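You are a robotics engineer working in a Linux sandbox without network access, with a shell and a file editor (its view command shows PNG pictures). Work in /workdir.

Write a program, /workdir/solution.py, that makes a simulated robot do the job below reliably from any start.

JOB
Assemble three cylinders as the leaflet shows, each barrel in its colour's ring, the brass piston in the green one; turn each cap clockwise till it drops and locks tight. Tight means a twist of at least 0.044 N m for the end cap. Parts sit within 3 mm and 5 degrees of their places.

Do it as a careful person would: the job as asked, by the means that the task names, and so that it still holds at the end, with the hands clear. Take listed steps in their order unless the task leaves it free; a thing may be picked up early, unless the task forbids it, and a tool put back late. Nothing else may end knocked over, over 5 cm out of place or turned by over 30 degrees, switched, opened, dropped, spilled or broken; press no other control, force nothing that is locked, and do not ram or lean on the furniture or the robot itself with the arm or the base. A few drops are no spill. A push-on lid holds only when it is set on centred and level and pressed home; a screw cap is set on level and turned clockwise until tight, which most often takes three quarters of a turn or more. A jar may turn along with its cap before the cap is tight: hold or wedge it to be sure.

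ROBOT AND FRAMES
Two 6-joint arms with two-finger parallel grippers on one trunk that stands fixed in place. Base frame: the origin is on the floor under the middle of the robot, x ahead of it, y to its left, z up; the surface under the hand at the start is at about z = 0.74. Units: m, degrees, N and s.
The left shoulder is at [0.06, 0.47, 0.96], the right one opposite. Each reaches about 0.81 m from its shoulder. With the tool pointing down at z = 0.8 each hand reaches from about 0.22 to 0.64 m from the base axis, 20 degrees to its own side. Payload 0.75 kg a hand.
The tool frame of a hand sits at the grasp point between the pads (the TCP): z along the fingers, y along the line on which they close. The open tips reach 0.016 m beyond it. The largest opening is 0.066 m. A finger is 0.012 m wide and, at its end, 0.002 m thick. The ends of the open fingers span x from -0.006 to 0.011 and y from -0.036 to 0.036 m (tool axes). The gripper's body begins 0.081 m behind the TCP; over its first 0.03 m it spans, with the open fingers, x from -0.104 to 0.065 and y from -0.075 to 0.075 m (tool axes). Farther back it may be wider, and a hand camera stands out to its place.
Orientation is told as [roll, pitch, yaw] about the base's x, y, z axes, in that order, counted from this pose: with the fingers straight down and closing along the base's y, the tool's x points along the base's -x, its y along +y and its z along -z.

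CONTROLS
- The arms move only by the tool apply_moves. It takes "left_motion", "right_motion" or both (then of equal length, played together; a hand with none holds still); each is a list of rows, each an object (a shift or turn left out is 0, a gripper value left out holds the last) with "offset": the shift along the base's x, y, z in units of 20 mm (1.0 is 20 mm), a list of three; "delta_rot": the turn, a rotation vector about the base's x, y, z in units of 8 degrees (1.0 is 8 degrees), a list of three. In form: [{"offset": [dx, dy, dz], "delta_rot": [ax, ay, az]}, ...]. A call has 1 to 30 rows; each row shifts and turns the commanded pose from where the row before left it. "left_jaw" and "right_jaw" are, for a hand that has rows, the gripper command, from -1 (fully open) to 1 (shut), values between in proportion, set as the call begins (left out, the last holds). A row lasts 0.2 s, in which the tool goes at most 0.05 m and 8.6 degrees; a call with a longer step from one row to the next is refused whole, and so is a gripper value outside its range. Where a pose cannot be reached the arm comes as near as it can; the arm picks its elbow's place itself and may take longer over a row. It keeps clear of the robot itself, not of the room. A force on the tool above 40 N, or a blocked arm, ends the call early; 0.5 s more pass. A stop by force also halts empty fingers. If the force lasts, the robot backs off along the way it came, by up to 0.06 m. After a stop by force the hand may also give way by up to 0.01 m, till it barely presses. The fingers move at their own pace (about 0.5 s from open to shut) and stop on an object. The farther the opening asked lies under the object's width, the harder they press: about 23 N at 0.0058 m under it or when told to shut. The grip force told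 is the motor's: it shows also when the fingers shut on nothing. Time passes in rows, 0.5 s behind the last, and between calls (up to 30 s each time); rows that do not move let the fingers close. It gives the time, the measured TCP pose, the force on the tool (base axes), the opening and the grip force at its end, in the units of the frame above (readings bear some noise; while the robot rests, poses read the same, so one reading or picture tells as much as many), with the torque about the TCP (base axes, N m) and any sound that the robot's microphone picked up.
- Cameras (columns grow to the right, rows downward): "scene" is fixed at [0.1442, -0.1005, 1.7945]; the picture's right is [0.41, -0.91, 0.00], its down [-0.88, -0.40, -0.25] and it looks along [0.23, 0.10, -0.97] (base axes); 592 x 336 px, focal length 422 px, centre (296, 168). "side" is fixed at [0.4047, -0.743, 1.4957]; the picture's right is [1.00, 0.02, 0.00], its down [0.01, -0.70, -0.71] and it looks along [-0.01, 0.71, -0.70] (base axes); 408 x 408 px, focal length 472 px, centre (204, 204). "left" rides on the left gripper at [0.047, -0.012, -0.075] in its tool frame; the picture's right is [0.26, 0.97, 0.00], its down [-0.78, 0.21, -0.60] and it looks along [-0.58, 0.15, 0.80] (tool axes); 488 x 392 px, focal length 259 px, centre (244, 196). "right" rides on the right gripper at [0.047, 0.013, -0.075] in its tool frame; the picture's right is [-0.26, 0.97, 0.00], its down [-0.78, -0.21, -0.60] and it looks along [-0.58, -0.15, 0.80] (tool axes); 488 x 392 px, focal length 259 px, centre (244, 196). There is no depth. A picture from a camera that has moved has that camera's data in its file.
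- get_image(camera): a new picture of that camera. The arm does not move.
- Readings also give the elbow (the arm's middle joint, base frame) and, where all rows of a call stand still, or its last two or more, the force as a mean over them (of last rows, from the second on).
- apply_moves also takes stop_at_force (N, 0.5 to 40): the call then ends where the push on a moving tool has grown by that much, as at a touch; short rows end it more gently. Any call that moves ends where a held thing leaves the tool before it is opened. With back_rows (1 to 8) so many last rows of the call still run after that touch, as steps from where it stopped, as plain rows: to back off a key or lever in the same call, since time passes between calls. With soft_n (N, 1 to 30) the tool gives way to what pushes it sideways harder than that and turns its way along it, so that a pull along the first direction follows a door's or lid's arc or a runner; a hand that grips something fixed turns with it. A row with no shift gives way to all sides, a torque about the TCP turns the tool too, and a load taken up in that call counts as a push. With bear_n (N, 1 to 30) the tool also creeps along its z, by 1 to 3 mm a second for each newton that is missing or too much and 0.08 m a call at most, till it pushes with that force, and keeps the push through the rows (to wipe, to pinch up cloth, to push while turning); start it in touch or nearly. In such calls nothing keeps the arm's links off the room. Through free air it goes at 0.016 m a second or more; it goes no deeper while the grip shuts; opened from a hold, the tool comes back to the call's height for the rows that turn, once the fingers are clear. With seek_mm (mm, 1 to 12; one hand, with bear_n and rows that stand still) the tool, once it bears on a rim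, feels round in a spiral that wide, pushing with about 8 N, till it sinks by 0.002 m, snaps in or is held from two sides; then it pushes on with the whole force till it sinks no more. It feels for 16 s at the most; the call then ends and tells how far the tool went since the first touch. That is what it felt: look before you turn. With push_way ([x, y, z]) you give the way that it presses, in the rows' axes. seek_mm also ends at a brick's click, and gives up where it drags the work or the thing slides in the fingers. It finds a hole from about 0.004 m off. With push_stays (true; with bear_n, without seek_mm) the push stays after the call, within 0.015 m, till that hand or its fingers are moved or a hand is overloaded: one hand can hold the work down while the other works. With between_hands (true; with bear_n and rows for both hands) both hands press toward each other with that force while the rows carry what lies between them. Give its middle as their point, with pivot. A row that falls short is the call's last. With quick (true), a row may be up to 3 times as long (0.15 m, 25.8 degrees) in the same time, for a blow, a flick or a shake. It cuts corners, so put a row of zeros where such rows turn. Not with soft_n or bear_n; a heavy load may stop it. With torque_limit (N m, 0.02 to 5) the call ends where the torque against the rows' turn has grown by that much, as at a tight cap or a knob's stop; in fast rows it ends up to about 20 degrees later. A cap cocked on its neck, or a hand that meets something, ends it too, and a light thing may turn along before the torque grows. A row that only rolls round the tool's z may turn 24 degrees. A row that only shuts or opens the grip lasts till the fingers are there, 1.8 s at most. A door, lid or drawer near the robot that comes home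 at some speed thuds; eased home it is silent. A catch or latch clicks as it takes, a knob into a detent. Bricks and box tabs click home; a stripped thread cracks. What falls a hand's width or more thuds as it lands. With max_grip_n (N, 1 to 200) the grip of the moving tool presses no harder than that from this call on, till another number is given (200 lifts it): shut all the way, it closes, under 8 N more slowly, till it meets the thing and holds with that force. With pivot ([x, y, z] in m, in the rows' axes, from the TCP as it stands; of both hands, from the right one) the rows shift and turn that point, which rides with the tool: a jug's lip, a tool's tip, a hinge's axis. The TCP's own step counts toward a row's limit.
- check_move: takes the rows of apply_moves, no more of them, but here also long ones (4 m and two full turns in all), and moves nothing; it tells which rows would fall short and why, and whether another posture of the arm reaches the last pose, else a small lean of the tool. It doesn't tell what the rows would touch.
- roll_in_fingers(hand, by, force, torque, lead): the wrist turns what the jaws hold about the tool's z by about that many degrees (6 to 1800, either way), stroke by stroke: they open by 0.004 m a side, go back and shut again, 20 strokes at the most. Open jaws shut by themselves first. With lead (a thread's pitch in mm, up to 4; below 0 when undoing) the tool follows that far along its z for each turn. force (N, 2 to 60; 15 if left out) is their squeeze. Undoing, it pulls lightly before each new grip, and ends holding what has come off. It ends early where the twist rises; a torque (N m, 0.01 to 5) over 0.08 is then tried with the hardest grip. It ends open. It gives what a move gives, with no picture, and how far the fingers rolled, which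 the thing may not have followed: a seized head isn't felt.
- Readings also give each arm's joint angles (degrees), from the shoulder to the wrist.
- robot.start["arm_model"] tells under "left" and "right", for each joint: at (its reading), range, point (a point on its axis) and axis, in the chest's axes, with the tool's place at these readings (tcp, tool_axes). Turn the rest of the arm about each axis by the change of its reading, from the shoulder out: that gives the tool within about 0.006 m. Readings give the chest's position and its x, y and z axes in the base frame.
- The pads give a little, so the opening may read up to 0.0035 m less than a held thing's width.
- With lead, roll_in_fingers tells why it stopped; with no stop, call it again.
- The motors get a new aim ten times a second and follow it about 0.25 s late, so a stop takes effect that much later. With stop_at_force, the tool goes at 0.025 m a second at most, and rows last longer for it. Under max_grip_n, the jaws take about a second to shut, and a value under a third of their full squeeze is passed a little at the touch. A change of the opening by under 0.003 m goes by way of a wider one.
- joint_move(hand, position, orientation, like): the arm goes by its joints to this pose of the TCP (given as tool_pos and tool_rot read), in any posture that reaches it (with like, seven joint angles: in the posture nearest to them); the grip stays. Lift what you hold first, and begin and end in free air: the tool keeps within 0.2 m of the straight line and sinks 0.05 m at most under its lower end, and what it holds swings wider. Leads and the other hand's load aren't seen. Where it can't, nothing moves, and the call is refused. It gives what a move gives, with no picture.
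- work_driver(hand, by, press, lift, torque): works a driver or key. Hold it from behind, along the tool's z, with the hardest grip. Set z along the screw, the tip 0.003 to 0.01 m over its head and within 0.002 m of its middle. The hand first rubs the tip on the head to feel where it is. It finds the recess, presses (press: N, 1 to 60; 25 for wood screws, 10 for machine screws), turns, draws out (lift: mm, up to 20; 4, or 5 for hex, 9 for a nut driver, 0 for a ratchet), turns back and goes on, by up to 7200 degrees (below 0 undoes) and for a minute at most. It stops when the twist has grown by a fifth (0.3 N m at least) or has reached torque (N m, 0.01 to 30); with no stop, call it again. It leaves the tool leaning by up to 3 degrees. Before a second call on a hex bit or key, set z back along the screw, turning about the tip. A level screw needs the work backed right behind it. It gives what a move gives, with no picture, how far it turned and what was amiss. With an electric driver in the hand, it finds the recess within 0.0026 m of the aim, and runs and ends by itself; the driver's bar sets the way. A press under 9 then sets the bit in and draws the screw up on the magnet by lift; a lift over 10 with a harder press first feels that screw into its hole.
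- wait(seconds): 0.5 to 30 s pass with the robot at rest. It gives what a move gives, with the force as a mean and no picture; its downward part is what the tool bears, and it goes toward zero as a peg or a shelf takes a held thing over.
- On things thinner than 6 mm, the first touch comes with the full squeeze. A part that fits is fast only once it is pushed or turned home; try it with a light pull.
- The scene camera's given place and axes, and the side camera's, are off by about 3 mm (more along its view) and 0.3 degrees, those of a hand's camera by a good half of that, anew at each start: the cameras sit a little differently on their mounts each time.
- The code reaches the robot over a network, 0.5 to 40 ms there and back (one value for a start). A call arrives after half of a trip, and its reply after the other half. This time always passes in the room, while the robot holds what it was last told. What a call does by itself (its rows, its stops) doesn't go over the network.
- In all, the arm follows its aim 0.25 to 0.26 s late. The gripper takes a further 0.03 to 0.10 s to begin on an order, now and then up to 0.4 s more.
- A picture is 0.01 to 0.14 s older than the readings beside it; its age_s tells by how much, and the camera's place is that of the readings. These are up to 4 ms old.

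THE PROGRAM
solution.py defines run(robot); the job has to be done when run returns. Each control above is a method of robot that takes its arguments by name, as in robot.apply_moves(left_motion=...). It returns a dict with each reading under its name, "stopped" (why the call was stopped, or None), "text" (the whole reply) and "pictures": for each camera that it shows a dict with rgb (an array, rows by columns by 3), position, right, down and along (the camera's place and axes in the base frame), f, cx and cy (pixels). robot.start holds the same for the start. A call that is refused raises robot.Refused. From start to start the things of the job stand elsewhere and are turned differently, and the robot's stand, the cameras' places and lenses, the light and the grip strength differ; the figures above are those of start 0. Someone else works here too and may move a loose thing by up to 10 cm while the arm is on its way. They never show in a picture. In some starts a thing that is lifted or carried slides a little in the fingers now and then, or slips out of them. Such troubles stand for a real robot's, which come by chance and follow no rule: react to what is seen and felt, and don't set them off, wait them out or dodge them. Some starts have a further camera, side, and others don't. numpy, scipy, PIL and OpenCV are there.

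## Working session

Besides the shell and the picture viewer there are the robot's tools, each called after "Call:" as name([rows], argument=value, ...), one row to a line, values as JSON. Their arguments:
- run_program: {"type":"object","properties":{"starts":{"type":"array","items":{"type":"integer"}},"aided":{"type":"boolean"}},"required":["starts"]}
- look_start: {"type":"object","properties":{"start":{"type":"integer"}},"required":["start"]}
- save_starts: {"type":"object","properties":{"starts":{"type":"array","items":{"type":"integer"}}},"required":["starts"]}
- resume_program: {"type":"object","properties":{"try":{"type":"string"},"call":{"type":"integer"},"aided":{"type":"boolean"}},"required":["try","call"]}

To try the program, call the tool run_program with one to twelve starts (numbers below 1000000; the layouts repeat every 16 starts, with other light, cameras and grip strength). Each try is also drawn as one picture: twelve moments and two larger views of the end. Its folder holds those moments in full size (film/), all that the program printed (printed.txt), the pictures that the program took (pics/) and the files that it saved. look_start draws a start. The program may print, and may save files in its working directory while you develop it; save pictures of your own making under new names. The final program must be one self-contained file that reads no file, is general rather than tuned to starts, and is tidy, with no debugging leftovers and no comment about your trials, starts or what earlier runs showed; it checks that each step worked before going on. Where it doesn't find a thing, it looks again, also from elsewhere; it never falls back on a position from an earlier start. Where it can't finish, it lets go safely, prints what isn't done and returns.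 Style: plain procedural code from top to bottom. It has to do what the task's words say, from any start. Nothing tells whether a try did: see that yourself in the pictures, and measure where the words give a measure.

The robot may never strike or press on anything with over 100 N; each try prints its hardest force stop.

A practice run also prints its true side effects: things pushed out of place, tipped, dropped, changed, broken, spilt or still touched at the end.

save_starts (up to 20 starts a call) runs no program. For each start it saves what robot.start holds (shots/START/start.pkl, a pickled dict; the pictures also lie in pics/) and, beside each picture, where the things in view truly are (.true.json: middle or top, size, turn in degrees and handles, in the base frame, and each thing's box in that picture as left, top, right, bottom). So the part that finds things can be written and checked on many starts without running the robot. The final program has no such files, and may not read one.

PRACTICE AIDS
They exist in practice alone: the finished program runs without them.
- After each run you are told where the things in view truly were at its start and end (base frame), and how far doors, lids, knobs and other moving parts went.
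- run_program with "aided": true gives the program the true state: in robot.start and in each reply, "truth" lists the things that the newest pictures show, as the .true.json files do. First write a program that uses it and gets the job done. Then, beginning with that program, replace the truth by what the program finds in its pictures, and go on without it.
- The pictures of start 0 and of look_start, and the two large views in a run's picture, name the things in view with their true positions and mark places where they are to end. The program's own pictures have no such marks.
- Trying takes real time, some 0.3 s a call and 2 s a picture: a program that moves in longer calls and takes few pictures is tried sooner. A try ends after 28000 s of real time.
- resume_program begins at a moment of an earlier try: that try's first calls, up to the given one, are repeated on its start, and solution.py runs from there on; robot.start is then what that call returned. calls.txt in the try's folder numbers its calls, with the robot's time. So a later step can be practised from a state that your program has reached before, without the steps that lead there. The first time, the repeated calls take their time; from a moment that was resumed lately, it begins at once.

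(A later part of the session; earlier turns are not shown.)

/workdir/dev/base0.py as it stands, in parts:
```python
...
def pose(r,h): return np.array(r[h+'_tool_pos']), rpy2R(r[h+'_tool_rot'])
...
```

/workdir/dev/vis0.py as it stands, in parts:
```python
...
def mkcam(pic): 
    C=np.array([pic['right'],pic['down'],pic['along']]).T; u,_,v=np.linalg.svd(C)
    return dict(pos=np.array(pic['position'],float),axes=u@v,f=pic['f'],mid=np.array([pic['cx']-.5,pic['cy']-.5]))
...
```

```bash
cd /workdir; cat dev/vis0.py; cat dev/fitjig.py; cat solution.py | tail -80
```

```text
from base0 import *
from scipy.optimize import least_squares
def mkcam(pic): 
    C=np.array([pic['right'],pic['down'],pic['along']]).T; u,_,v=np.linalg.svd(C)
    return dict(pos=np.array(pic['position'],float),axes=u@v,f=pic['f'],mid=np.array([pic['cx']-.5,pic['cy']-.5]))
def project(cam,P):
    d=(P-cam['pos'])@cam['axes']; return d[...,:2]/np.maximum(d[...,2:],1e-3)*cam['f']+cam['mid']
def sample(img,uv):
    sh=uv.shape[:-1]; m=uv.reshape(-1,2).astype(np.float32); n=len(m); pad=(-n)%1024
    m=np.concatenate([m,np.zeros((pad,2),np.float32)]).reshape(-1,1024,2)
    o=cv2.remap(img,m,None,cv2.INTER_LINEAR,borderMode=cv2.BORDER_CONSTANT,borderValue=0)
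    return o.reshape((-1,)+img.shape[2:])[:n].reshape(sh+img.shape[2:])
def moved(cam,x,pivot):
    Q=Rot.from_rotvec(x[3:6]).as_matrix()
    return dict(cam,pos=pivot+Q@(cam['pos']-pivot)+x[:3],axes=Q@cam['axes'])
def hidden(P,eye,tubes,eps=1.2e-4):
    d=eye-P; out=np.zeros(len(P),bool); dz=np.where(abs(d[:,2])<1e-9,1e-9,d[:,2])
    a=(d[:,:2]**2).sum(1)+1e-15
    for x,y,ro,ri,z0,z1 in tubes:
        o=P[:,:2]-(x,y); ta,tb=(z0+eps-P[:,2])/dz,(z1-eps-P[:,2])/dz
        t0,t1=np.maximum(np.minimum(ta,tb),0),np.minimum(np.maximum(ta,tb),1)
        b=(o*d[:,:2]).sum(1); c=(o*o).sum(1); r2=lambda t:a*t*t+2*b*t+c
        out|=(t1>t0)&(r2(np.clip(-b/a,t0,t1))<(ro-eps)**2)&(np.maximum(r2(t0),r2(t1))>(ri+eps)**2)
    return out
def edges(img,uv,n,reach):
    s=np.arange(-reach-1,reach+1.01,0.5); t=np.stack([-n[:,1],n[:,0]],1)
    pr=sum(sample(img,uv[:,None]+s[None,:,None]*n[:,None]+k*t[:,None]) for k in(-1,0,1))/3
    g=np.linalg.norm(pr[:,2:]-pr[:,:-2],axis=2); s=s[1:-1]
    a,b,c=g[:,:-2],g[:,1:-1],g[:,2:]
    peak=(b>a)&(b>=c)&(b>6)&(b>0.3*g.max(1,keepdims=True))
    off=s[1:-1]+0.25*(a-c)/np.minimum(a-2*b+c,-1e-6)
    return np.where(peak,off,1e3),np.where(peak,b,0)
def normals(cam,P,T):
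    uv=project(cam,P); t=project(cam,P+1e-4*T)-uv; t/=np.linalg.norm(t,axis=1,keepdims=True)+1e-12
    return uv,np.stack([t[:,1],-t[:,0]],1)
def circ(c,r,z,a): return np.stack([c[0]+r*np.cos(a),c[1]+r*np.sin(a),z+0*a],1),np.stack([-np.sin(a),np.cos(a),0*a],1)
def line(a,b,n):
    a,b=np.array(a,float),np.array(b,float); t=(np.arange(n)+.5)[:,None]/n
    return a+(b-a)*t,np.tile((b-a)/np.linalg.norm(b-a),(n,1))
def openmask(ims):
    m=np.percentile(np.array([i['rgb'].max(2) for i in ims]),85,axis=0)<85
    return (cv2.dilate(m.astype(np.uint8),np.ones((9,9),np.uint8))==0).astype(np.float32)
def chroma(rgb):
    f=cv2.GaussianBlur(rgb.astype(np.float32),(0,0),1.0)+8; r,g,b=np.log(f).transpose(2,0,1)
    return np.clip(np.minimum(g-r,g-b)/0.3,0,1),np.clip((np.minimum(r,g)-b)/0.5,0,1)*(r-g<0.35)
from vis0 import *
import sys
np.set_printoptions(precision=2,suppress=True,linewidth=220)
A=np.arange(72)*np.pi/36
names='pitch ro ri ch hr hp lx ly'.split()
dims=np.array([81,27.2,20.7,1.4,7.8,15,40,126.])
def model(d,c):
    pitch,ro,ri,ch,hr,hp,lx,ly=d/1000; zp=.74+hp; parts=[];tubes=[]
    for k in(1,0,-1):
        o=(c[0],c[1]+k*pitch)
        parts+=[circ(o,ro,zp+hr,A),circ(o,ro,zp,A),circ(o,ri,zp+hr-ch,A),circ(o,ri,zp,A)]
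        tubes+=[(*o,ro,ri+ch,zp-.001,zp+hr),(*o,ro,ri,zp-.001,zp+hr-ch)]
    K=[(c[0]+a*lx,c[1]+b*ly) for a,b in((1,1),(1,-1),(-1,-1),(-1,1),(1,1))]
    for z in(zp,.74):
        for i in range(4): parts.append(line(K[i]+(z,),K[i+1]+(z,),(50,16)[i%2]))
    return np.concatenate([p[0] for p in parts]),np.concatenate([p[1] for p in parts]),np.concatenate([[i]*len(p[0]) for i,p in enumerate(parts)]),tubes
def measure(v,d,reach):
    P,T,I,tubes=model(d,v['c']); cam=moved(v['cam'],v['x'],v['p']); uv,n=normals(cam,P,T)
    e=cam['pos'][:2]-v['c']; lx,ly=d[6:]/1000
    ok=~hidden(P,cam['pos'],tubes)&(sample(v['mask'],uv)>.99)&(uv>6).all(1)&(uv<(481,385)).all(1)
    for i,good in zip(range(16,20),(e[0]>lx+.03,e[1]<-ly-.03,e[0]<-lx-.03,e[1]>ly+.03)):
        if not good: ok&=I!=i
    off,g=edges(v['img'],uv[ok],n[ok],reach)
    j=np.argmax(g*np.exp(-.5*(np.minimum(off,50)/(reach*.6))**2),1); o=off[np.arange(len(j)),j]
    k=np.flatnonzero(ok)[o<100]; v.update(k=k,n=n[k],t=(uv[k]*n[k]).sum(1)+o[o<100],I=I[k])
def res(v,x,P): return (project(moved(v['cam'],x,v['p']),P[v['k']])*v['n']).sum(1)-v['t']
def fit(v,d,reaches):
    P=model(d,v['c'])[0]
    for reach in reaches:
        measure(v,d,reach); v['x']=least_squares(lambda x:res(v,x,P),v['x'],loss='cauchy',f_scale=reach/6,x_scale=[1e-3]*3+[1e-2]*3).x
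def coarse(v):
    G,Y=chroma(v['rgb']); best=(-1e9,)
    pts=[circ((v['c'][0],v['c'][1]+k*.082),.0245,.762,A[::3])[0] for k in(0,1)]
    S=np.stack(np.meshgrid(np.arange(-40,41,2.),np.arange(-40,41,2.)),-1).reshape(-1,1,2)
    x=np.zeros(6); tg=[]
    for P,M in zip(pts,(G,Y)):
        uv=project(v['cam'],P); s=sample(cv2.GaussianBlur(M,(0,0),2),uv+S).sum(1); tg.append((P,uv+S[s.argmax()],s.max()>5))
    v['x']=least_squares(lambda x:np.concatenate([(project(moved(v['cam'],x,v['p']),P)-t).ravel()*g for P,t,g in tg]+[x/([.001]*3+[.01]*3)]),x).x
if __name__=='__main__':
  V=[]
  for s in(0,3,5,9):
    D=pickle.load(open(f'../runs/004_start{s}/log.pkl','rb'))
    for h in SH:
        L=[l for l in D['log'] if l['h']==h and l['im'] is not None and l['r'][h+'_grip_width']>.06]
        mask=openmask([l['im'] for l in L[:36]])
        for l in L:
            v=dict(s=s,h=h,l=l,rgb=l['im']['rgb'],cam=mkcam(l['im']),p=pose(l['r'],h)[0],mask=mask,c=np.array(JIG[s]))
            V.append(v); coarse(v)
  for it in range(4):
    H=np.zeros((8,8));g=np.zeros(8)
    for v in V:
        v['img']=cv2.GaussianBlur(v['rgb'].astype(np.float32),(0,0),.6)
        fit(v,dims,(8,4) if it<2 else (3,2)); del v['img']
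        P=model(dims,v['c'])[0]; r=res(v,v['x'],P); w=1/(1+(r/(1.5 if it<2 else .4))**2); v['med']=np.median(abs(r))
        Jx=np.array([(res(v,v['x']+1e-6*e,P)-r)/1e-6 for e in np.eye(6)]).T
        Jd=np.array([(res(v,v['x'],model(dims+1e-3*e,v['c'])[0])-r)/1e-3 for e in np.eye(8)]).T
        Jd-=Jx@np.linalg.solve(Jx.T@(w[:,None]*Jx),Jx.T@(w[:,None]*Jd))
        H+=Jd.T@(w[:,None]*Jd); g+=Jd.T@(w*r)
    H[0,0]+=1e12; dims=dims-np.linalg.solve(H,g)*1.2
    print(dict(zip(names,dims.round(2))),np.percentile([v['med'] for v in V],[10,50,90,100]),flush=True)
  ims=[]
  for v in V[::len(V)//12][:12]:
    im=cv2.resize(v['rgb'][:,:,::-1],None,fx=1,fy=1)
    for u in project(moved(v['cam'],v['x'],v['p']),model(dims,v['c'])[0][v['k']]): im[int(u[1]+.5)%392,int(u[0]+.5)%488]=(255,0,255)
    ims.append(im)
  cv2.imwrite('../v/a.png',np.vstack([np.hstack(ims[4*i:4*i+4]) for i in range(3)]))
  for v in V: v['l']=dict(v['l'],im=None); del v['rgb'],v['mask']
  pickle.dump((V,dims),open('jigviews.pkl','wb'))
import numpy as np, cv2, pickle, time
from scipy.spatial.transform import Rotation as Rot
D0=np.diag([-1.,1,-1])
SH={'left':np.array([0.06,0.47,0.96]),'right':np.array([0.06,-0.47,0.96])}
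L1,L2,L3,BEND=0.30585,0.300,0.1997,np.radians(11.227)
def rx(a): c,s=np.cos(a),np.sin(a); return np.array([[1,0,0],[0,c,-s],[0,s,c]])
def ry(a): c,s=np.cos(a),np.sin(a); return np.array([[c,0,s],[0,1,0],[-s,0,c]])
def rz(a): c,s=np.cos(a),np.sin(a); return np.array([[c,-s,0],[s,c,0],[0,0,1]])
def fk(h,q):
    A=rz(q[0]); F=A@ry(q[1]+q[2]); R=F@rz(q[3])@ry(q[4])@rz(q[5])
    return SH[h]+L1*(A@ry(q[1]+BEND))[:,2]+L2*F[:,2]+L3*R[:,2],R
def ik(h,p,R):
    w=p-L3*R[:,2]-SH[h]; d=np.linalg.norm(w)
    c=(d*d-L1*L1-L2*L2)/(2*L1*L2)
    if abs(c)>1: return None
    e=np.arccos(c); q0=np.arctan2(w[1],w[0])
    q1=np.arctan2(np.hypot(w[0],w[1]),w[2])-np.arctan2(L2*np.sin(e),L1+L2*c)-BEND
    q2=e+BEND
    W=(rz(q0)@ry(q1+q2)).T@R
    return np.array([q0,q1,q2,np.arctan2(W[1,2],W[0,2]),np.arccos(np.clip(W[2,2],-1,1)),np.arctan2(W[2,1],-W[2,0])])
def rpy2R(r): return Rot.from_euler('xyz',r,degrees=True).as_matrix()@D0
def pose(r,h): return np.array(r[h+'_tool_pos']), rpy2R(r[h+'_tool_rot'])
def ori(yaw,tilt): return rz(np.radians(yaw))@ry(np.radians(180-tilt))
def azim(h,p): return np.degrees(np.arctan2(p[1]-SH[h][1],p[0]-SH[h][0]))
def rows_to(p0,R0,p1,R1,step=0.04,ang=8):
    rv=Rot.from_matrix(R1@R0.T).as_rotvec(degrees=True)
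    n=int(max(1,np.ceil(np.linalg.norm(p1-p0)/step),np.ceil(np.linalg.norm(rv)/ang)))
    return [{'offset':list((p1-p0)/n/0.02),'delta_rot':list(rv/n/8)} for _ in range(n)]
JIG={0:(.47,-.075),1:(.52,-.075),2:(.47,.025),3:(.42,-.075),4:(.47,.025),5:(.42,.025),6:(.47,-.075),7:(.37,-.125),8:(.47,-.025),9:(.47,-.025),10:(.47,-.025),11:(.52,.075),12:(.42,-.025),13:(.47,-.025),14:(.42,.025),15:(.47,-.075)}
STAND={0:(.386,-.28),1:(.432,-.29),2:(.424,-.235),3:(.329,-.279),4:(.403,-.223),5:(.366,-.23),6:(.313,-.23),7:(.268,-.388),8:(.332,-.242),9:(.341,-.243),10:(.344,-.251),11:(.424,-.162),12:(.34,-.262),13:(.398,-.279),14:(.332,-.177),15:(.405,-.338)}
def layout(truth):
    c=[t['centre'][:2] for t in truth if t['name']=='cap stand'][0]
    return min(STAND,key=lambda k:np.linalg.norm(np.subtract(STAND[k],c)))
def row(a,b): return {'offset':list((b[0]-a[0])/0.02),'delta_rot':list(Rot.from_matrix(b[1]@a[1].T).as_rotvec(degrees=True)/8)}
def jrows(h,q0,q1):
    for n in range(1,200):
        P=[fk(h,q0+(q1-q0)*i/n) for i in range(n+1)]
        rows=[row(a,b) for a,b in zip(P,P[1:])]
        if all(np.linalg.norm(r['offset'])<2 and np.linalg.norm(r['delta_rot'])<1.05 for r in rows): return rows
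def okq(q):
    if q is None: return False
    d=np.degrees(q); return d[2]>28 and -60<d[1]<67 and 12<d[4]<120 and abs(d[3])<120 and abs(d[5])<171
def jac(h,q):
    p,R=fk(h,q); A=rz(q[0]); F=A@ry(q[1]+q[2]); G=F@rz(q[3])
    e=SH[h]+L1*(A@ry(q[1]+BEND))[:,2]; w=e+L2*F[:,2]
    ax=np.array([[0,0,1],A[:,1],A[:,1],F[:,2],G[:,1],R[:,2]]); at=np.array([SH[h],SH[h],e,w,w,w])
    return np.vstack([np.cross(ax,p-at).T,ax.T]),e,np.cross(ax,e-at).T*[1,1,0,0,0,0]
def joints(r,h):
    p,R=pose(r,h); q=ik(h,p,R); J,e,Je=jac(h,q)
    a=np.radians(np.array(r[h+'_joint angles'])[[0,1,3,4,5,6]])*([1]*6 if h=='right' else [-1,1,1,-1,1,-1])
    W=np.array([1e4]*3+[573]*3)[:,None]
    return q+np.linalg.lstsq(np.vstack([J*W,Je*1e4,np.eye(6)*573]),np.r_[np.zeros(6),(r[h+'_elbow']-e)*1e4,(a-q)*573],rcond=None)[0]
def run(robot):
    np.set_printoptions(precision=2,suppress=True,linewidth=200)
    r=robot.start; L=layout(r['truth']); jig=np.array(JIG[L]+(0.76,))
    cmd={h:ik(h,*pose(r,h)) for h in SH}
    h='right'
    def show(tag,r):
        p,R=pose(r,h); pc,Rc=fk(h,cmd[h]); q=joints(r,h); J,e,_=jac(h,q)
        print(tag,'pos',(p-p0)@B*1000,'dq',np.degrees(q-cmd[h]),'tau',J.T@np.r_[r[h+'_force'],r[h+'_torque']],r[h+'_joint angles'],(r[h+'_elbow']-e)*1000,r['stopped'] or '')
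    def path(qs,h='right',extra=0,**k):
        rows=[]
        for q in qs: rows+=jrows(h,cmd[h],q); cmd[h]=q
        rows+=[{}]*extra
        for i in range(0,len(rows),30): r=robot.apply_moves(**{h+'_motion':rows[i:i+30]},**k)
        return r
    path([ik('left',np.array([0.3,0.5,1.0]),ori(0,0))],'left')
    p0=jig+[0,0,0.08]; R0=ori(azim(h,p0),20); q0=ik(h,p0,R0); B=rz(q0[0])
    show('go',path([q0]))
    d=np.radians([1,1.5,-2,1.5,1.5,1.5])
    for i in range(8): show('rep',path([q0-d*k for k in(1,2,2,1.5,1,.5,0)],extra=3))
    for i in range(6): show('slow',path([q0-d*k for k in(1,2,2,1.5,1,.8,.6,.4,.3,.2,.1,0)],extra=3))
    for i in range(8): show('dith',path([q0-d*k for k in np.linspace(1,0,14)*(-1)**np.arange(14)],extra=3))
    e=np.radians([0.02,0,0,0,0,0])
    for i in range(10): show('twitch',path([q0+e,q0],extra=6))
    for a in (0.3,.4,.5,.6,.7,.8,.9,1,-.1,-.2,-.3,-.4,-.5,-.6):
        show('pulse%.1f'%a,path([q0+e*50*a,q0],extra=2))
    show('creep',path([q0+e*50*0.2],extra=2))
    for i in range(4): t=time.time(); show('wait',robot.wait(seconds=5)); print(time.time()-t)
```

View /workdir/start0/pics/000_scene.png

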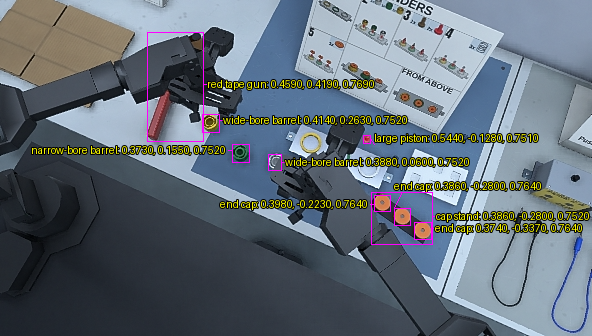

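```bash
cd /workdir; ls runs/003_start0 runs/003_start0/pics | head -60; cat dev/t4.py; cat dev/t7.py; cat dev/m.py; python3 -c "
import pickle
d=pickle.load(open('shots/0/start.pkl','rb'))
print(d.keys())
import json
for t in json.load(open('shots/0/pics/'+sorted(__import__('os').listdir('shots/0/pics'))[-1])): print(t)
"; ls shots/0/pics
```

```text
runs/003_start0:
calls.txt
film
film.png
log.pkl
pics
printed.txt
solution.py

runs/003_start0/pics:
000_left.json
000_left.png
000_right.json
000_right.png
000_scene.json
000_scene.png
000_side.json
000_side.png
003_right.json
003_right.png
005_right.json
005_right.png
008_right.json
008_right.png
010_right.json
010_right.png
012_right.json
012_right.png
014_right.json
014_right.png
016_right.json
016_right.png
020_right.json
020_right.png
022_right.json
022_right.png
025_right.json
025_right.png
028_right.json
028_right.png
030_right.json
030_right.png
033_right.json
033_right.png
035_right.json
035_right.png
037_right.json
037_right.png
041_right.json
041_right.png
043_right.json
043_right.png
044_side.json
044_side.png
045_scene.json
045_scene.png
048_right.json
048_right.png
050_right.json
050_right.png
from vis0 import *
np.set_printoptions(precision=2,suppress=True,linewidth=220)
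V,dims=pickle.load(open('jigviews.pkl','rb'))
def jac(h,q):
    p,R=fk(h,q); J=np.zeros((6,6))
    for j in range(6):
        p2,R2=fk(h,q+1e-6*np.eye(6)[j]); J[:3,j]=(p2-p)*1e6; J[3:,j]=Rot.from_matrix(R2@R.T).as_rotvec()*1e6
    return J
U=np.array([1000]*3+[57.3]*3)
for s in(0,3,5,9):
  for h in SH:
    W=[v for v in V if v['s']==s and v['h']==h][:37]
    X=np.array([v['x'] for v in W])
    A=[];M=[]
    for v in W:
        p,R=pose(v['l']['r'],h); q=ik(h,p,R); J=jac(h,q); Z=np.zeros((3,3))
        M.append((v['cam']['pos']-p)@R)
        w=p-L3*R[:,2]
        A.append(np.hstack([J[:,:5],np.block([[R,Z],[Z,R]]),np.eye(6)[:,:3],J[:,1:5]*-J[2,1:5]]))
    A=np.array(A); wt=np.array([1000]*3+[300]*3)
    print(s,h,'mean',X.mean(0)*U,'sd',X.std(0)*U,'mount',np.median(M,0)*1000,np.std(M,0)*1000)
    for n in(11,14,18):
        B=(A[:,:,:n]*wt[:,None]).reshape(-1,n); c=np.linalg.lstsq(B,(X*wt).ravel(),rcond=None)[0]
        r=X-A[:,:,:n]@c
        print('   ',n,'res',r.std(0)*U,'dq',c[:5]*57.3,'t',c[5:8]*1000,'r',c[8:11]*57.3,'base',c[11:14]*1000,c[14:]*57.3)
from vis0 import *
np.set_printoptions(precision=2,suppress=True,linewidth=220)
def nominal(h):
    s=1 if h=='right' else -1
    C=np.array([[-.256*s,.9667,0],[-.7755,-.2053*s,-.597],[-.577,-.153*s,.8022]]).T; u,_,v=np.linalg.svd(C)
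    return dict(pos=np.array([.047,.0124*s,-.0758]),axes=u@v,f=258.8,mid=np.array([243.5,195.5]))
cam=nominal('right'); cam['pos']=cam['pos']+[.0008,-.0004,-.0003]
obs=dict(A=[(-66,158.2,157.2),(66,328.2,114.2),(-33,197.2,147.7),(33,282.7,124.7),(-16.1,218.2,141.7),(16.1,260.7,130.2),(.001,239.2,135.7)],
B=[(-66,169.2,177.7),(66,328.7,138.2),(-33,206.7,169.7),(33,286.2,148.7)],
K=[(-66,49.7,239.7),(66,444.7,156.2),(-33,116.7,228.2),(33,343.2,178.7),(-16.1,153.7,219.7),(16.1,294.7,187.2)],
H=[(-33,71.7,231.2),(33,364.2,167.7),(-16.1,109.7,221.7),(16.1,301.7,181.2),(-.001,171.7,210.2),(.001,237.2,194.7)],
O=[(16.1,444.7,143.2),(.001,366.7,159.7),(-.001,66.7,225.7)])
def place(P,w): P=np.array(P,float); return P*[1,np.sign(w),1]/1000+[0,w/2000,0]
for k,o in obs.items():
    r=least_squares(lambda P:np.concatenate([project(cam,place(P,w))-(u,v) for w,u,v in o]),[0,0,0.]); print(k,r.x,r.fun.std())
# line fit
W=[]
for s in(0,3,5,9):
    D=pickle.load(open(f'../runs/004_start{s}/log.pkl','rb'))
    for h in SH:
        L=[l for l in D['log'] if l['h']==h and l['im'] is not None]
        for l in L[-5:-2]+L[-1:]+L[3:20:8]:
            W.append(dict(c=(s,h),h=h,w=l['r'][h+'_grip_width']*1000,img=cv2.GaussianBlur(l['im']['rgb'].astype(np.float32),(0,0),.6)))
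cams=sorted({w['c'] for w in W})
x=np.r_[6,0,16,-6,0,16,-6,2,14,20,6,2,np.zeros(24)]
def lines(x):
    A,B=x[:3],x[3:6]; return [line(A+(B-A)*.15,B+(A-B)*.15,12),line(B+[0,0,-2],(x[6],x[7],-40),40),line((x[10],x[11],12),(x[8],x[9],-20),30)]
def pts(x,w,sg):
    L=lines(x); P=np.concatenate([l[0] for l in L]); T=np.concatenate([l[1] for l in L])
    cam=nominal(w['h']); i=cams.index(w['c']); cam['pos']=cam['pos']+x[12+3*i:15+3*i]/1000
    return cam,place(P,sg*w['w']),T*[1,sg,1]
t0={(0,'left'):(2.8,-1.8),(0,'right'):(-1.2,2.3),(3,'left'):(.7,.4),(3,'right'):(-1.1,1.3),(5,'left'):(1.2,-.4),(5,'right'):(2.5,-1),(9,'left'):(1.7,.3),(9,'right'):(.8,-.4)}
for i,c in enumerate(cams): x[12+3*i:14+3*i]=t0[c]
x0=x.copy()
for reach in(14,10,6,3,2):
    M=[]
    for w in W:
        for sg in(1,-1):
            uv,n=normals(*pts(x,w,sg)); off,g=edges(w['img'],uv,n,reach); o=off[np.arange(len(g)),g.argmax(1)]
            k=(o<100)&(uv>16).all(1)&(uv<(470,375)).all(1)
            if w['w']<40: k[62:]=False
            M.append((w,sg,k,n[k],(uv*n).sum(1)[k]+o[k]))
    def f(x): return np.concatenate([(project(*pts(x,w,sg)[:2])[k]*n).sum(1)-t for w,sg,k,n,t in M]+[(x-x0)[12:]*.3,(x-x0)[:12]*[10,.1,10,.1,.1,.1,.01,.01,.01,.01,.01,.01]])
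    r=least_squares(f,x,loss='soft_l1',f_scale=reach/8,max_nfev=15); x=r.x; print(np.median(abs(r.fun)),x[:12])
for i,c in enumerate(cams): print(c,x[12+3*i:15+3*i],t0[c])
import sys,cv2,numpy as np,os
# m.py out cols scale rot files...
out,cols,sc,rot=sys.argv[1],int(sys.argv[2]),float(sys.argv[3]),int(sys.argv[4])
ims=[]
for f in sys.argv[5:]:
    crop=None
    if ':' in f: f,c=f.split(':'); crop=[int(x) for x in c.split(',')]
    im=cv2.imread(f)
    if crop: im=im[crop[1]:crop[3],crop[0]:crop[2]]
    if rot: im=im[::-1,::-1]
    im=cv2.resize(im,None,fx=sc,fy=sc,interpolation=cv2.INTER_CUBIC if sc>1 else cv2.INTER_AREA)
    cv2.putText(im,os.path.basename(f)[:-4],(3,14),0,0.5,(0,255,255),1)
    ims.append(im)
H=max(i.shape[0] for i in ims);W=max(i.shape[1] for i in ims)
rows=(len(ims)+cols-1)//cols
M=np.zeros((rows*H,cols*W,3),np.uint8)
for k,i in enumerate(ims): M[k//cols*H:k//cols*H+i.shape[0],k%cols*W:k%cols*W+i.shape[1]]=i
cv2.imwrite(out,M)
dict_keys(['stopped', 'text', 'time_s', 'left_tool_pos', 'left_tool_rot', 'left_force', 'left_torque', 'left_grip_width', 'left_grip_force', 'left_joint angles', 'left_elbow', 'right_tool_pos', 'right_tool_rot', 'right_force', 'right_torque', 'right_grip_width', 'right_grip_force', 'right_joint angles', 'right_elbow', 'chest position', 'chest axes', 'pictures', 'arm_model'])
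time_s
things
000_left.json
000_left.png
000_left.true.json
000_right.json
000_right.png
000_right.true.json
000_scene.json
000_scene.png
000_scene.true.json
000_side.json
000_side.png
000_side.true.json
```

```bash
cd /workdir; python3 dev/m.py v/a.png 4 0.9 0 $(ls runs/003_start0/pics/*_right.png | sed -n 2,17p)
```

```text
(no output)
```

View /workdir/v/a.png

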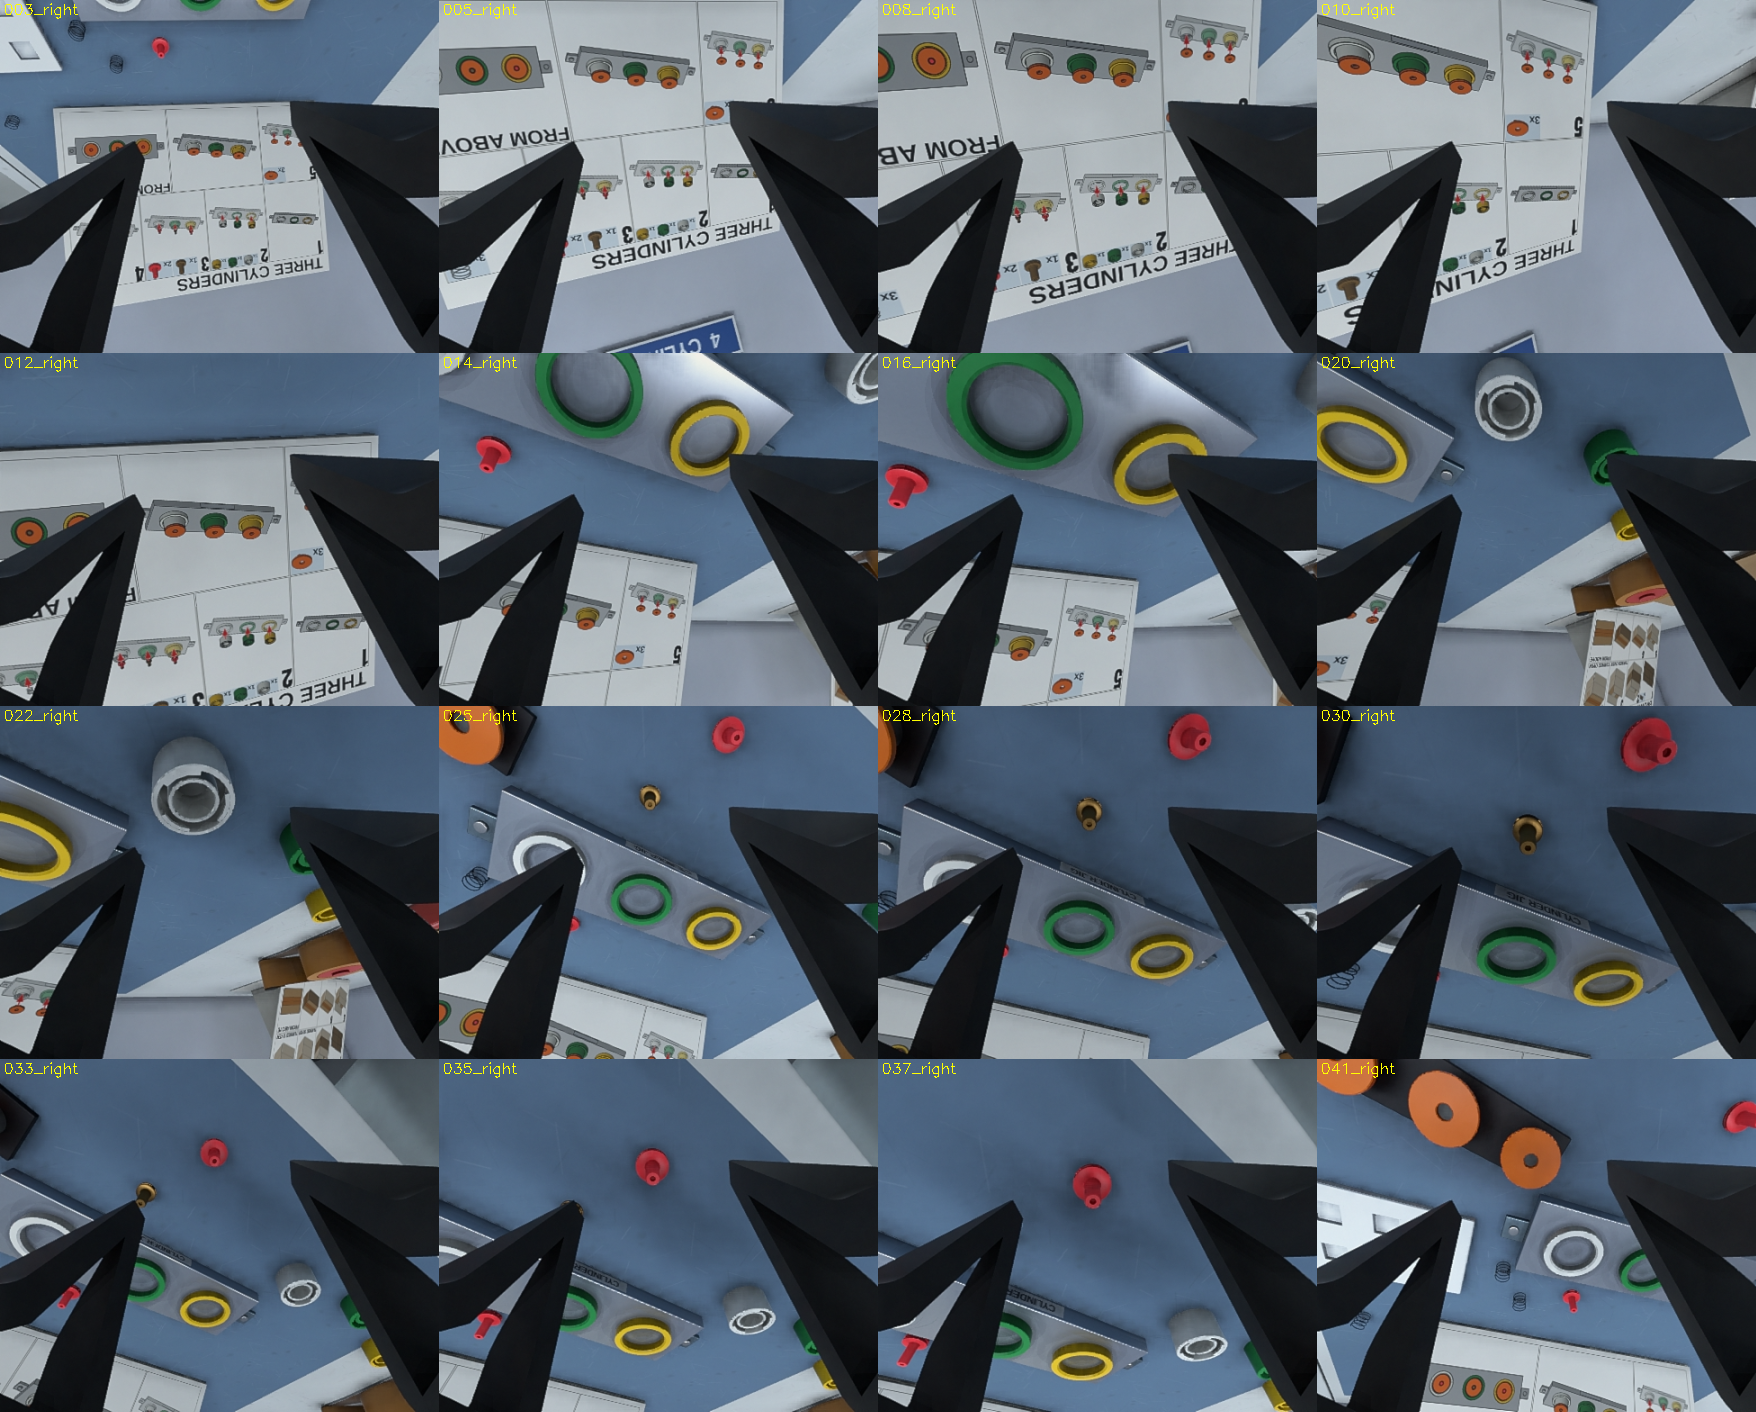

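```bash
cd /workdir/dev; python3 - <<'E'
from vis0 import *
np.set_printoptions(precision=4,suppress=True,linewidth=200)
for s in range(0,16,2):
    d=pickle.load(open(f'../shots/{s}/start.pkl','rb'))
    h='right'; p,R=pose(d,h); c=mkcam(d['pictures'][h]); sc=d['pictures']['scene']
    print(s,(c['pos']-p)@R,(R.T@c['axes'])[:,2],c['f'],d['pictures'][h]['rgb'].shape,'| scene',sc['position'],sc['along'],sc['f'],sc['rgb'].shape)
print({k:v for k,v in d['pictures']['right'].items() if k!='rgb'}); print(d['right_tool_rot'],d['right_joint angles'],d['chest position']); print(d['text'][:600])
print(d['arm_model']['right'])
E
python3 t7.py; cat ../runs/006_start0/printed.txt | cut -c1-150 | head -50
```

```text
0 [ 0.047   0.0123 -0.0758] [-0.5786 -0.1534  0.8011] 258.8 (392, 488, 3) | scene [ 0.1442 -0.1005  1.7945] [ 0.23    0.1037 -0.9677] 422.2 (336, 592, 3)
2 [ 0.0471  0.0126 -0.0759] [-0.5759 -0.1517  0.8033] 258.8 (392, 488, 3) | scene [ 0.0737 -0.0451  1.6913] [ 0.3835  0.014  -0.9234] 423.6 (336, 592, 3)
4 [ 0.0475  0.013  -0.0761] [-0.577  -0.1535  0.8022] 258.8 (392, 488, 3) | scene [0.0788 0.0397 1.7192] [ 0.3444  0.0516 -0.9374] 414.8 (336, 592, 3)
6 [ 0.0475  0.0123 -0.0759] [-0.5769 -0.1539  0.8022] 258.8 (392, 488, 3) | scene [ 0.2505 -0.0694  1.7978] [ 0.1442 -0.026  -0.9892] 349.1 (336, 592, 3)
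8 [ 0.0477  0.0127 -0.076 ] [-0.5767 -0.1514  0.8028] 258.8 (392, 488, 3) | scene [ 0.6336 -0.1943  1.6837] [-0.2316  0.2268 -0.946 ] 373.7 (336, 592, 3)
10 [ 0.0477  0.0128 -0.0759] [-0.5762 -0.1541  0.8027] 258.8 (392, 488, 3) | scene [0.1246 0.0196 1.727 ] [ 0.267  -0.0595 -0.9619] 393.4 (336, 592, 3)
12 [ 0.0473  0.0121 -0.076 ] [-0.5754 -0.1505  0.8039] 258.8 (392, 488, 3) | scene [-0.1543  0.5076  1.4612] [ 0.4375 -0.5952 -0.674 ] 428.6 (336, 592, 3)
14 [ 0.0468  0.0123 -0.0758] [-0.5757 -0.153   0.8032] 258.8 (392, 488, 3) | scene [ 0.0755 -0.0007  1.737 ] [ 0.2997  0.0186 -0.9539] 461.6 (336, 592, 3)
{'position': array([ 0.2322, -0.0629,  1.124 ]), 'right': array([ 0.2495,  0.9682, -0.0216]), 'down': array([ 0.7853, -0.1892,  0.5896]), 'along': array([ 0.5667, -0.164 , -0.8074]), 'f': 258.8, 'cx': 244.0, 'cy': 196.0, 'age_s': 0.029}
[-1.0, 0.7, 0.3] [60.9, 19.4, 0.0, 66.0, 0.2, 95.9, 60.6] [0.0001, -0.0, 0.96]
time_s: 0.0
left_tool_pos: [0.3618, 0.2596, 1.0328]
left_tool_rot: [0.7, 0.9, -0.1]
left_force: [-1.2, 0.1, -0.4]
left_torque: [-0.01, 0.01, 0.03]
left_grip_width: 0.0661
left_grip_force: 0.1
left_joint angles: [34.9, 2.5, 0.0, 92.2, 0.0, 86.5, 34.8]
left_elbow: [0.1227, 0.4265, 1.2589]
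right_tool_pos: [0.2781, -0.0763, 1.0479]
right_tool_rot: [-1.0, 0.7, 0.3]
right_force: [-1.0, -0.5, 0.1]
right_torque: [-0.02, 0.04, 0.01]
right_grip_width: 0.0662
right_grip_force: 0.0
right_joint angles: [60.9, 19.4, 0.0, 66.0, 0.2, 95.9, 60.6]
right_elbow: [0.1375, -0.3344, 1.2261]
chest position: [0.0001, 
{'at': [60.95, 19.36, 0.0, 66.02, 0.16, 95.92, 60.55], 'range': [[-175.0, 175.0], [-104.0, 70.0], [0.0, 0.0], [2.0, 178.0], [-175.0, 175.0], [-105.0, 126.0], [-175.0, 175.0]], 'point': [[0.06, -0.47, -0.0481], [0.06, -0.47, 0.0], [0.06, -0.47, 0.0], [0.1356, -0.3339, 0.2633], [0.2324, -0.1597, 0.2794], [0.2808, -0.0725, 0.2875], [0.2794, -0.0745, 0.1827]], 'axis': [[0.0, 0.0, 1.0], [-0.8742, 0.4856, 0.0], [0.0, 0.0, 0.0], [-0.8742, 0.4856, 0.0], [0.484, 0.8714, 0.0806], [-0.8743, 0.4854, 0.0029], [-0.0135, -0.0184, -0.9997]], 'slides': [False, False, False, False, False, False, False], 'tcp': [0.2782, -0.0762, 0.0878], 'tool_axes': [[-0.9999, -0.0063, 0.0128], [-0.0065, 0.9998, -0.0183], [-0.0127, -0.0184, -0.9998]]}
A [ 9.24  0.23 15.47] 0.4841296276747265
B [-0.43 -0.21 14.89] 0.8361801227239678
K [ 18.82   6.3  -37.09] 1.186803306309591
H [ 26.61   6.08 -46.24] 3.660151442523776
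O [ 26.75  24.7  -44.7 ] 4.581334868886496
0.27661265369638954 [  5.99  -0.41  16.25  -2.18   0.48  12.8  -16.96   4.93  16.09  18.69   9.93   4.03]
0.20337398616025837 [  6.    -0.29  16.    -1.56   0.16  17.46 -21.17   5.72  15.93  18.85   9.6    4.35]
0.18117798562145992 [  6.    -0.12  16.    -1.38   0.16  16.79 -21.23   5.74  16.1   18.85   9.79   4.28]
0.16906971430003637 [  6.    -0.15  16.    -1.3    0.12  16.77 -21.13   5.7   16.17  18.83   9.87   4.2 ]
0.16053450714935025 [  6.    -0.16  16.    -1.27   0.11  16.79 -21.     5.64  16.19  18.82   9.9    4.15]
(0, 'left') [ 2.63 -1.14 -0.66] (2.8, -1.8)
(0, 'right') [-1.13  2.11  2.8 ] (-1.2, 2.3)
(3, 'left') [0.61 0.39 0.26] (0.7, 0.4)
(3, 'right') [-1.07  1.19  2.01] (-1.1, 1.3)
(5, 'left') [ 1.39 -0.05  0.34] (1.2, -0.4)
(5, 'right') [ 2.39 -0.9  -1.28] (2.5, -1)
(9, 'left') [1.53 0.32 0.93] (1.7, 0.3)
(9, 'right') [ 1.04 -0.29  0.27] (0.8, -0.4)
go pos [-4.25  0.2   5.2 ] dq [-0.41 -0.82  0.34  1.74  1.14 -1.5 ] tau [-0.11 -0.43 -0.34 -0.02 -0.06  0.02] [43.5, 36.9, 0.0, 78.9, 1.8, 44.6, -1.6]
rep pos [-8.01 -2.98 -1.7 ] dq [-0.38 -0.86  1.81  0.64 -0.18 -1.64] tau [ 0.3  -0.11  1.1  -0.02  0.79 -0.09] [43.2, 37.0, 0.0, 80.1, 1.7, 43.5, -2.2
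rep pos [-7.38 -2.61 -2.5 ] dq [-0.97 -0.75  1.75  2.68 -0.23 -3.05] tau [-0.38  0.13  1.12 -0.2   0.7  -0.08] [43.2, 37.3, 0.0, 79.8, 2.0, 43.7, -2.7
rep pos [-7.1  -2.18 -2.4 ] dq [-0.58 -0.94  2.04  1.59 -0.59 -1.93] tau [-0.22 -0.36  0.91 -0.04  0.73 -0.01] [43.2, 37.3, 0.0, 79.6, 2.0, 43.9, -2.2
rep pos [-7.3  -2.82 -2.9 ] dq [-0.59 -0.94  2.16  1.4  -0.73 -1.97] tau [ 0.32  0.27  1.36  0.01  0.83 -0.06] [43.2, 37.3, 0.0, 79.8, 1.9, 43.8, -2.2
rep pos [-7.14 -4.09 -2.9 ] dq [-0.77 -0.38  1.13  1.54  0.39 -2.  ] tau [-0.37 -0.12  1.26 -0.18  0.88 -0.05] [43.1, 37.4, 0.0, 79.6, 1.9, 43.9, -2.2
rep pos [-7.08 -3.17 -3.2 ] dq [-0.83 -0.43  1.35  2.    0.01 -2.49] tau [-0.14  0.42  1.53 -0.15  0.91 -0.07] [43.2, 37.3, 0.0, 79.9, 1.8, 43.4, -2.4
rep pos [-6.95 -2.6  -2.9 ] dq [-1.1  -0.67  1.61  3.02 -0.08 -3.08] tau [-0.36  0.23  1.13 -0.2   0.69 -0.07] [43.2, 37.5, 0.0, 79.4, 1.8, 44.2, -2.5
rep pos [-6.81 -2.74 -3.1 ] dq [-0.78 -0.66  1.64  1.91 -0.21 -2.09] tau [-0.1   0.27  1.49 -0.13  0.92 -0.07] [43.3, 37.5, 0.0, 79.4, 1.5, 44.1, -1.9
slow pos [-6.08 -3.72 -3.7 ] dq [-0.75 -0.65  1.81  1.58 -0.7  -2.16] tau [ 0.06  0.41  1.4  -0.05  0.82 -0.05] [43.1, 37.6, 0.0, 79.4, 1.7, 43.7, -2.
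slow pos [-6.73 -3.38 -3.1 ] dq [-1.11 -0.59  1.57  2.89 -0.19 -2.8 ] tau [ 0.18  0.25  1.04  0.03  0.68 -0.02] [43.1, 37.5, 0.0, 79.5, 2.1, 43.8, -2.
slow pos [-5.74 -3.22 -4.1 ] dq [-0.85 -0.14  0.93  2.08  0.22 -2.19] tau [-0.39  0.37  1.41 -0.17  0.83 -0.05] [43.1, 37.7, 0.0, 79.2, 1.9, 44.0, -2.
slow pos [-6.86 -3.95 -3.3 ] dq [-0.92 -0.57  1.62  2.06 -0.32 -2.46] tau [-0.06  0.43  0.84 -0.07  0.47 -0.05] [43.0, 37.4, 0.0, 79.8, 1.9, 43.5, -2.
slow pos [-6.57 -4.08 -3.5 ] dq [-0.92 -0.55  1.62  2.04 -0.4  -2.6 ] tau [-0.    0.06  0.94 -0.05  0.64 -0.05] [43.0, 37.5, 0.0, 79.7, 1.9, 43.5, -2.
slow pos [-5.52 -3.43 -4.5 ] dq [-0.86  0.17  0.45  2.07  0.66 -1.99] tau [-0.09  0.18  0.96 -0.04  0.6  -0.  ] [43.1, 37.8, 0.0, 79.2, 2.0, 43.9, -2.
dith pos [-6.33 -1.96 -7.5 ] dq [-0.52  0.34  0.69  1.42  0.41 -1.64] tau [ 0.15  0.71  1.07 -0.03  0.53 -0.06] [43.3, 38.1, 0.0, 79.2, 1.9, 43.9, -1.
dith pos [-4.3  -0.72 -6.3 ] dq [-0.47  0.35  0.53  1.74  0.09 -1.89] tau [-0.14  0.11 -0.32 -0.05 -0.24 -0.01] [43.4, 38.1, 0.0, 79.0, 2.1, 43.6, -2.
dith pos [-7.19 -1.27 -8.5 ] dq [-0.51  0.32  0.94  1.66  0.24 -1.77] tau [-0.06  0.23  0.45 -0.01  0.25  0.01] [43.3, 38.1, 0.0, 79.5, 2.1, 43.6, -2.
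dith pos [-5.23  0.04 -7.5 ] dq [-0.53  0.25  0.94  2.2  -0.22 -1.99] tau [-0.01 -0.07 -0.13  0.03 -0.09  0.02] [43.4, 38.1, 0.0, 79.3, 2.2, 43.5, -2.
dith pos [-5.59  0.25 -7.2 ] dq [-0.58  0.18  0.97  2.36 -0.06 -2.16] tau [ 0.08  0.8   0.32  0.05 -0.03  0.02] [43.5, 38.1, 0.0, 79.2, 2.0, 43.8, -2.
dith pos [-6.72  0.09 -8.9 ] dq [-0.59  0.17  1.36  2.34 -0.4  -2.21] tau [ 0.15 -0.59 -0.14  0.05  0.07  0.  ] [43.5, 38.1, 0.0, 79.6, 2.0, 43.4, -2.
dith pos [-6.87  0.37 -7.7 ] dq [-0.59  0.15  1.08  2.43  0.12 -2.38] tau [-0.21  0.25  0.24 -0.02  0.07  0.05] [43.5, 38.1, 0.0, 79.3, 2.1, 43.8, -2.
dith pos [-7.64 -0.   -8.8 ] dq [-0.58  0.15  1.31  2.25 -0.04 -2.07] tau [ 0.07 -0.04  0.22 -0.03  0.13 -0.05] [43.5, 38.1, 0.0, 79.6, 1.9, 43.7, -1.
twitch pos [-7.5   0.14 -8.6 ] dq [-0.25  0.    1.53  1.28 -0.32 -1.57] tau [-0.11  0.46  0.33 -0.05  0.08 -0.04] [43.5, 38.1, 0.0, 79.5, 1.9, 43.7, -
twitch pos [-7.29  0.22 -8.4 ] dq [-0.25 -0.    1.5   1.29 -0.33 -1.57] tau [ 0.3   0.05  0.29  0.04  0.17 -0.03] [43.5, 38.0, 0.0, 79.5, 1.9, 43.7, -
twitch pos [-7.08  0.43 -8.2 ] dq [-0.24 -0.    1.46  1.32 -0.33 -1.57] tau [ 0.12  0.29  0.15 -0.03 -0.01 -0.05] [43.5, 38.0, 0.0, 79.5, 1.9, 43.7, -
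twitch pos [-6.94  0.44 -8.1 ] dq [-0.24 -0.01  1.47  1.32 -0.39 -1.57] tau [ 0.1  -0.   -0.58  0.06 -0.39  0.04] [43.5, 38.0, 0.0, 79.5, 1.9, 43.6, -
twitch pos [-7.08  0.43 -8.1 ] dq [-0.24 -0.02  1.49  1.32 -0.38 -1.57] tau [ 0.17  0.07 -0.55  0.02 -0.41 -0.03] [43.5, 38.0, 0.0, 79.6, 1.9, 43.6, -
twitch pos [-7.01  0.51 -8.  ] dq [-0.45  0.16  1.16  1.99 -0.01 -1.91] tau [-0.18 -0.54 -0.37 -0.07 -0.1  -0.02] [43.5, 38.0, 0.0, 79.6, 1.9, 43.6, -
twitch pos [-7.01  0.51 -8.  ] dq [-0.45  0.17  1.14  1.99  0.01 -1.91] tau [-0.13  0.1  -0.06 -0.05 -0.08 -0.02] [43.5, 38.0, 0.0, 79.5, 1.9, 43.6, -
twitch pos [-7.01  0.51 -7.9 ] dq [-0.45  0.16  1.13  1.99  0.03 -1.91] tau [-0.13  0.38  0.21 -0.01  0.03  0.01] [43.5, 38.0, 0.0, 79.5, 1.9, 43.6, -
twitch pos [-6.87  0.51 -7.8 ] dq [-0.45  0.16  1.11  1.99  0.02 -1.91] tau [ 0.5   0.37  0.26  0.11  0.08 -0.02] [43.5, 38.0, 0.0, 79.5, 1.9, 43.6, -
twitch pos [-6.87  0.51 -7.7 ] dq [-0.45  0.16  1.1   1.99  0.04 -1.91] tau [-0.31  0.6   0.69 -0.12  0.28 -0.03] [43.5, 38.0, 0.0, 79.5, 1.9, 43.6, -
pulse0.3 pos [-6.94  0.58 -7.7 ] dq [-0.44  0.16  1.1   2.01  0.06 -1.87] tau [ 0.41 -0.11 -0.52  0.13 -0.32  0.02] [43.5, 38.0, 0.0, 79.5, 1.9, 43.6,
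pulse0.4 pos [-6.89  1.36 -7.8 ] dq [-0.33  0.13  1.17  1.88 -0.04 -1.67] tau [-0.13 -0.25  0.06  0.02  0.1   0.04] [43.6, 38.0, 0.0, 79.5, 1.8, 43.6,
pulse0.5 pos [-6.89  1.5  -7.7 ] dq [-0.31  0.13  1.15  1.86 -0.02 -1.6 ] tau [-0.03  0.29  0.28 -0.02  0.11  0.02] [43.6, 38.0, 0.0, 79.5, 1.8, 43.6,
pulse0.6 pos [-6.12  2.01 -7.  ] dq [-0.33  0.12  1.07  2.16 -0.1  -2.07] tau [-0.17 -0.04 -0.6  -0.01 -0.38  0.  ] [43.6, 38.0, 0.0, 79.5, 2.1, 43.5,
pulse0.7 pos [-7.49  3.18 -7.8 ] dq [ 0.11 -0.25  1.8   1.18 -0.56 -1.55] tau [ 0.17  0.55  1.07  0.01  0.54 -0.  ] [43.7, 38.0, 0.0, 79.5, 2.1, 43.9,
pulse0.8 pos [-7.35  3.33 -7.7 ] dq [ 0.12 -0.25  1.79  1.18 -0.57 -1.5 ] tau [-0.55  0.77  0.8  -0.1   0.35  0.04] [43.7, 38.0, 0.0, 79.5, 2.1, 43.9,
pulse0.9 pos [-6.78  3.2  -7.1 ] dq [ 0.09 -0.26  1.74  1.3  -0.67 -1.37] tau [-0.17  0.22  0.37 -0.04  0.18 -0.  ] [43.7, 38.0, 0.0, 79.5, 2.3, 43.7,
pulse1.0 pos [-6.13  2.43 -6.9 ] dq [-0.22  0.13  1.03  1.97 -0.06 -1.85] tau [0.26 0.64 0.53 0.06 0.14 0.03] [43.6, 38.0, 0.0, 79.5, 2.2, 43.5, -2.0]
pulse-0.1 pos [-6.06  2.36 -6.9 ] dq [-0.22  0.14  1.03  1.96 -0.08 -1.85] tau [0.14 0.08 0.25 0.03 0.13 0.  ] [43.6, 38.0, 0.0, 79.5, 2.2, 43.5, -2.0
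pulse-0.2 pos [-6.12  1.87 -7.1 ] dq [-0.26  0.15  1.02  1.94 -0.04 -1.91] tau [ 0.24  0.18  0.21  0.05  0.11 -0.03] [43.6, 38.0, 0.0, 79.4, 2.3, 43.6
pulse-0.3 pos [-6.12  1.87 -7.1 ] dq [-0.26  0.15  1.02  1.94 -0.04 -1.91] tau [ 0.23 -0.15 -0.28  0.05 -0.14 -0.02] [43.6, 38.0, 0.0, 79.4, 2.3, 43.6
pulse-0.4 pos [-6.95  1.   -7.1 ] dq [-0.36 -0.23  1.66  1.99 -0.49 -1.93] tau [ 0.7   0.18  0.38  0.12  0.2  -0.04] [43.5, 38.0, 0.0, 79.4, 2.3, 43.8
pulse-0.5 pos [-6.38  0.59 -7.  ] dq [-0.36 -0.23  1.69  1.81 -0.71 -1.86] tau [ 0.18 -0.52 -0.62  0.08 -0.29  0.03] [43.5, 38.0, 0.0, 79.5, 2.1, 43.6
pulse-0.6 pos [-7.14  0.08 -7.2 ] dq [-0.38 -0.23  1.67  1.68 -0.45 -1.63] tau [ 0.13  0.59  0.24 -0.   -0.03 -0.02] [43.4, 38.0, 0.0, 79.4, 2.0, 43.8
creep pos [-7.09  1.14 -7.3 ] dq [-0.51 -0.12  1.51  1.8  -0.29 -1.68] tau [-0.49 -0.42 -0.86 -0.15 -0.48 -0.04] [43.6, 37.9, 0.0, 79.5, 2.0, 43.8, -1
wait pos [-7.31  1.49 -7.3 ] dq [-0.49 -0.13  1.51  1.85 -0.24 -1.69] tau [ 0.09  0.01 -0.31  0.03 -0.21  0.  ] [43.6, 37.9, 0.0, 79.5, 2.0, 43.8, -1.
1.4223532676696777
```

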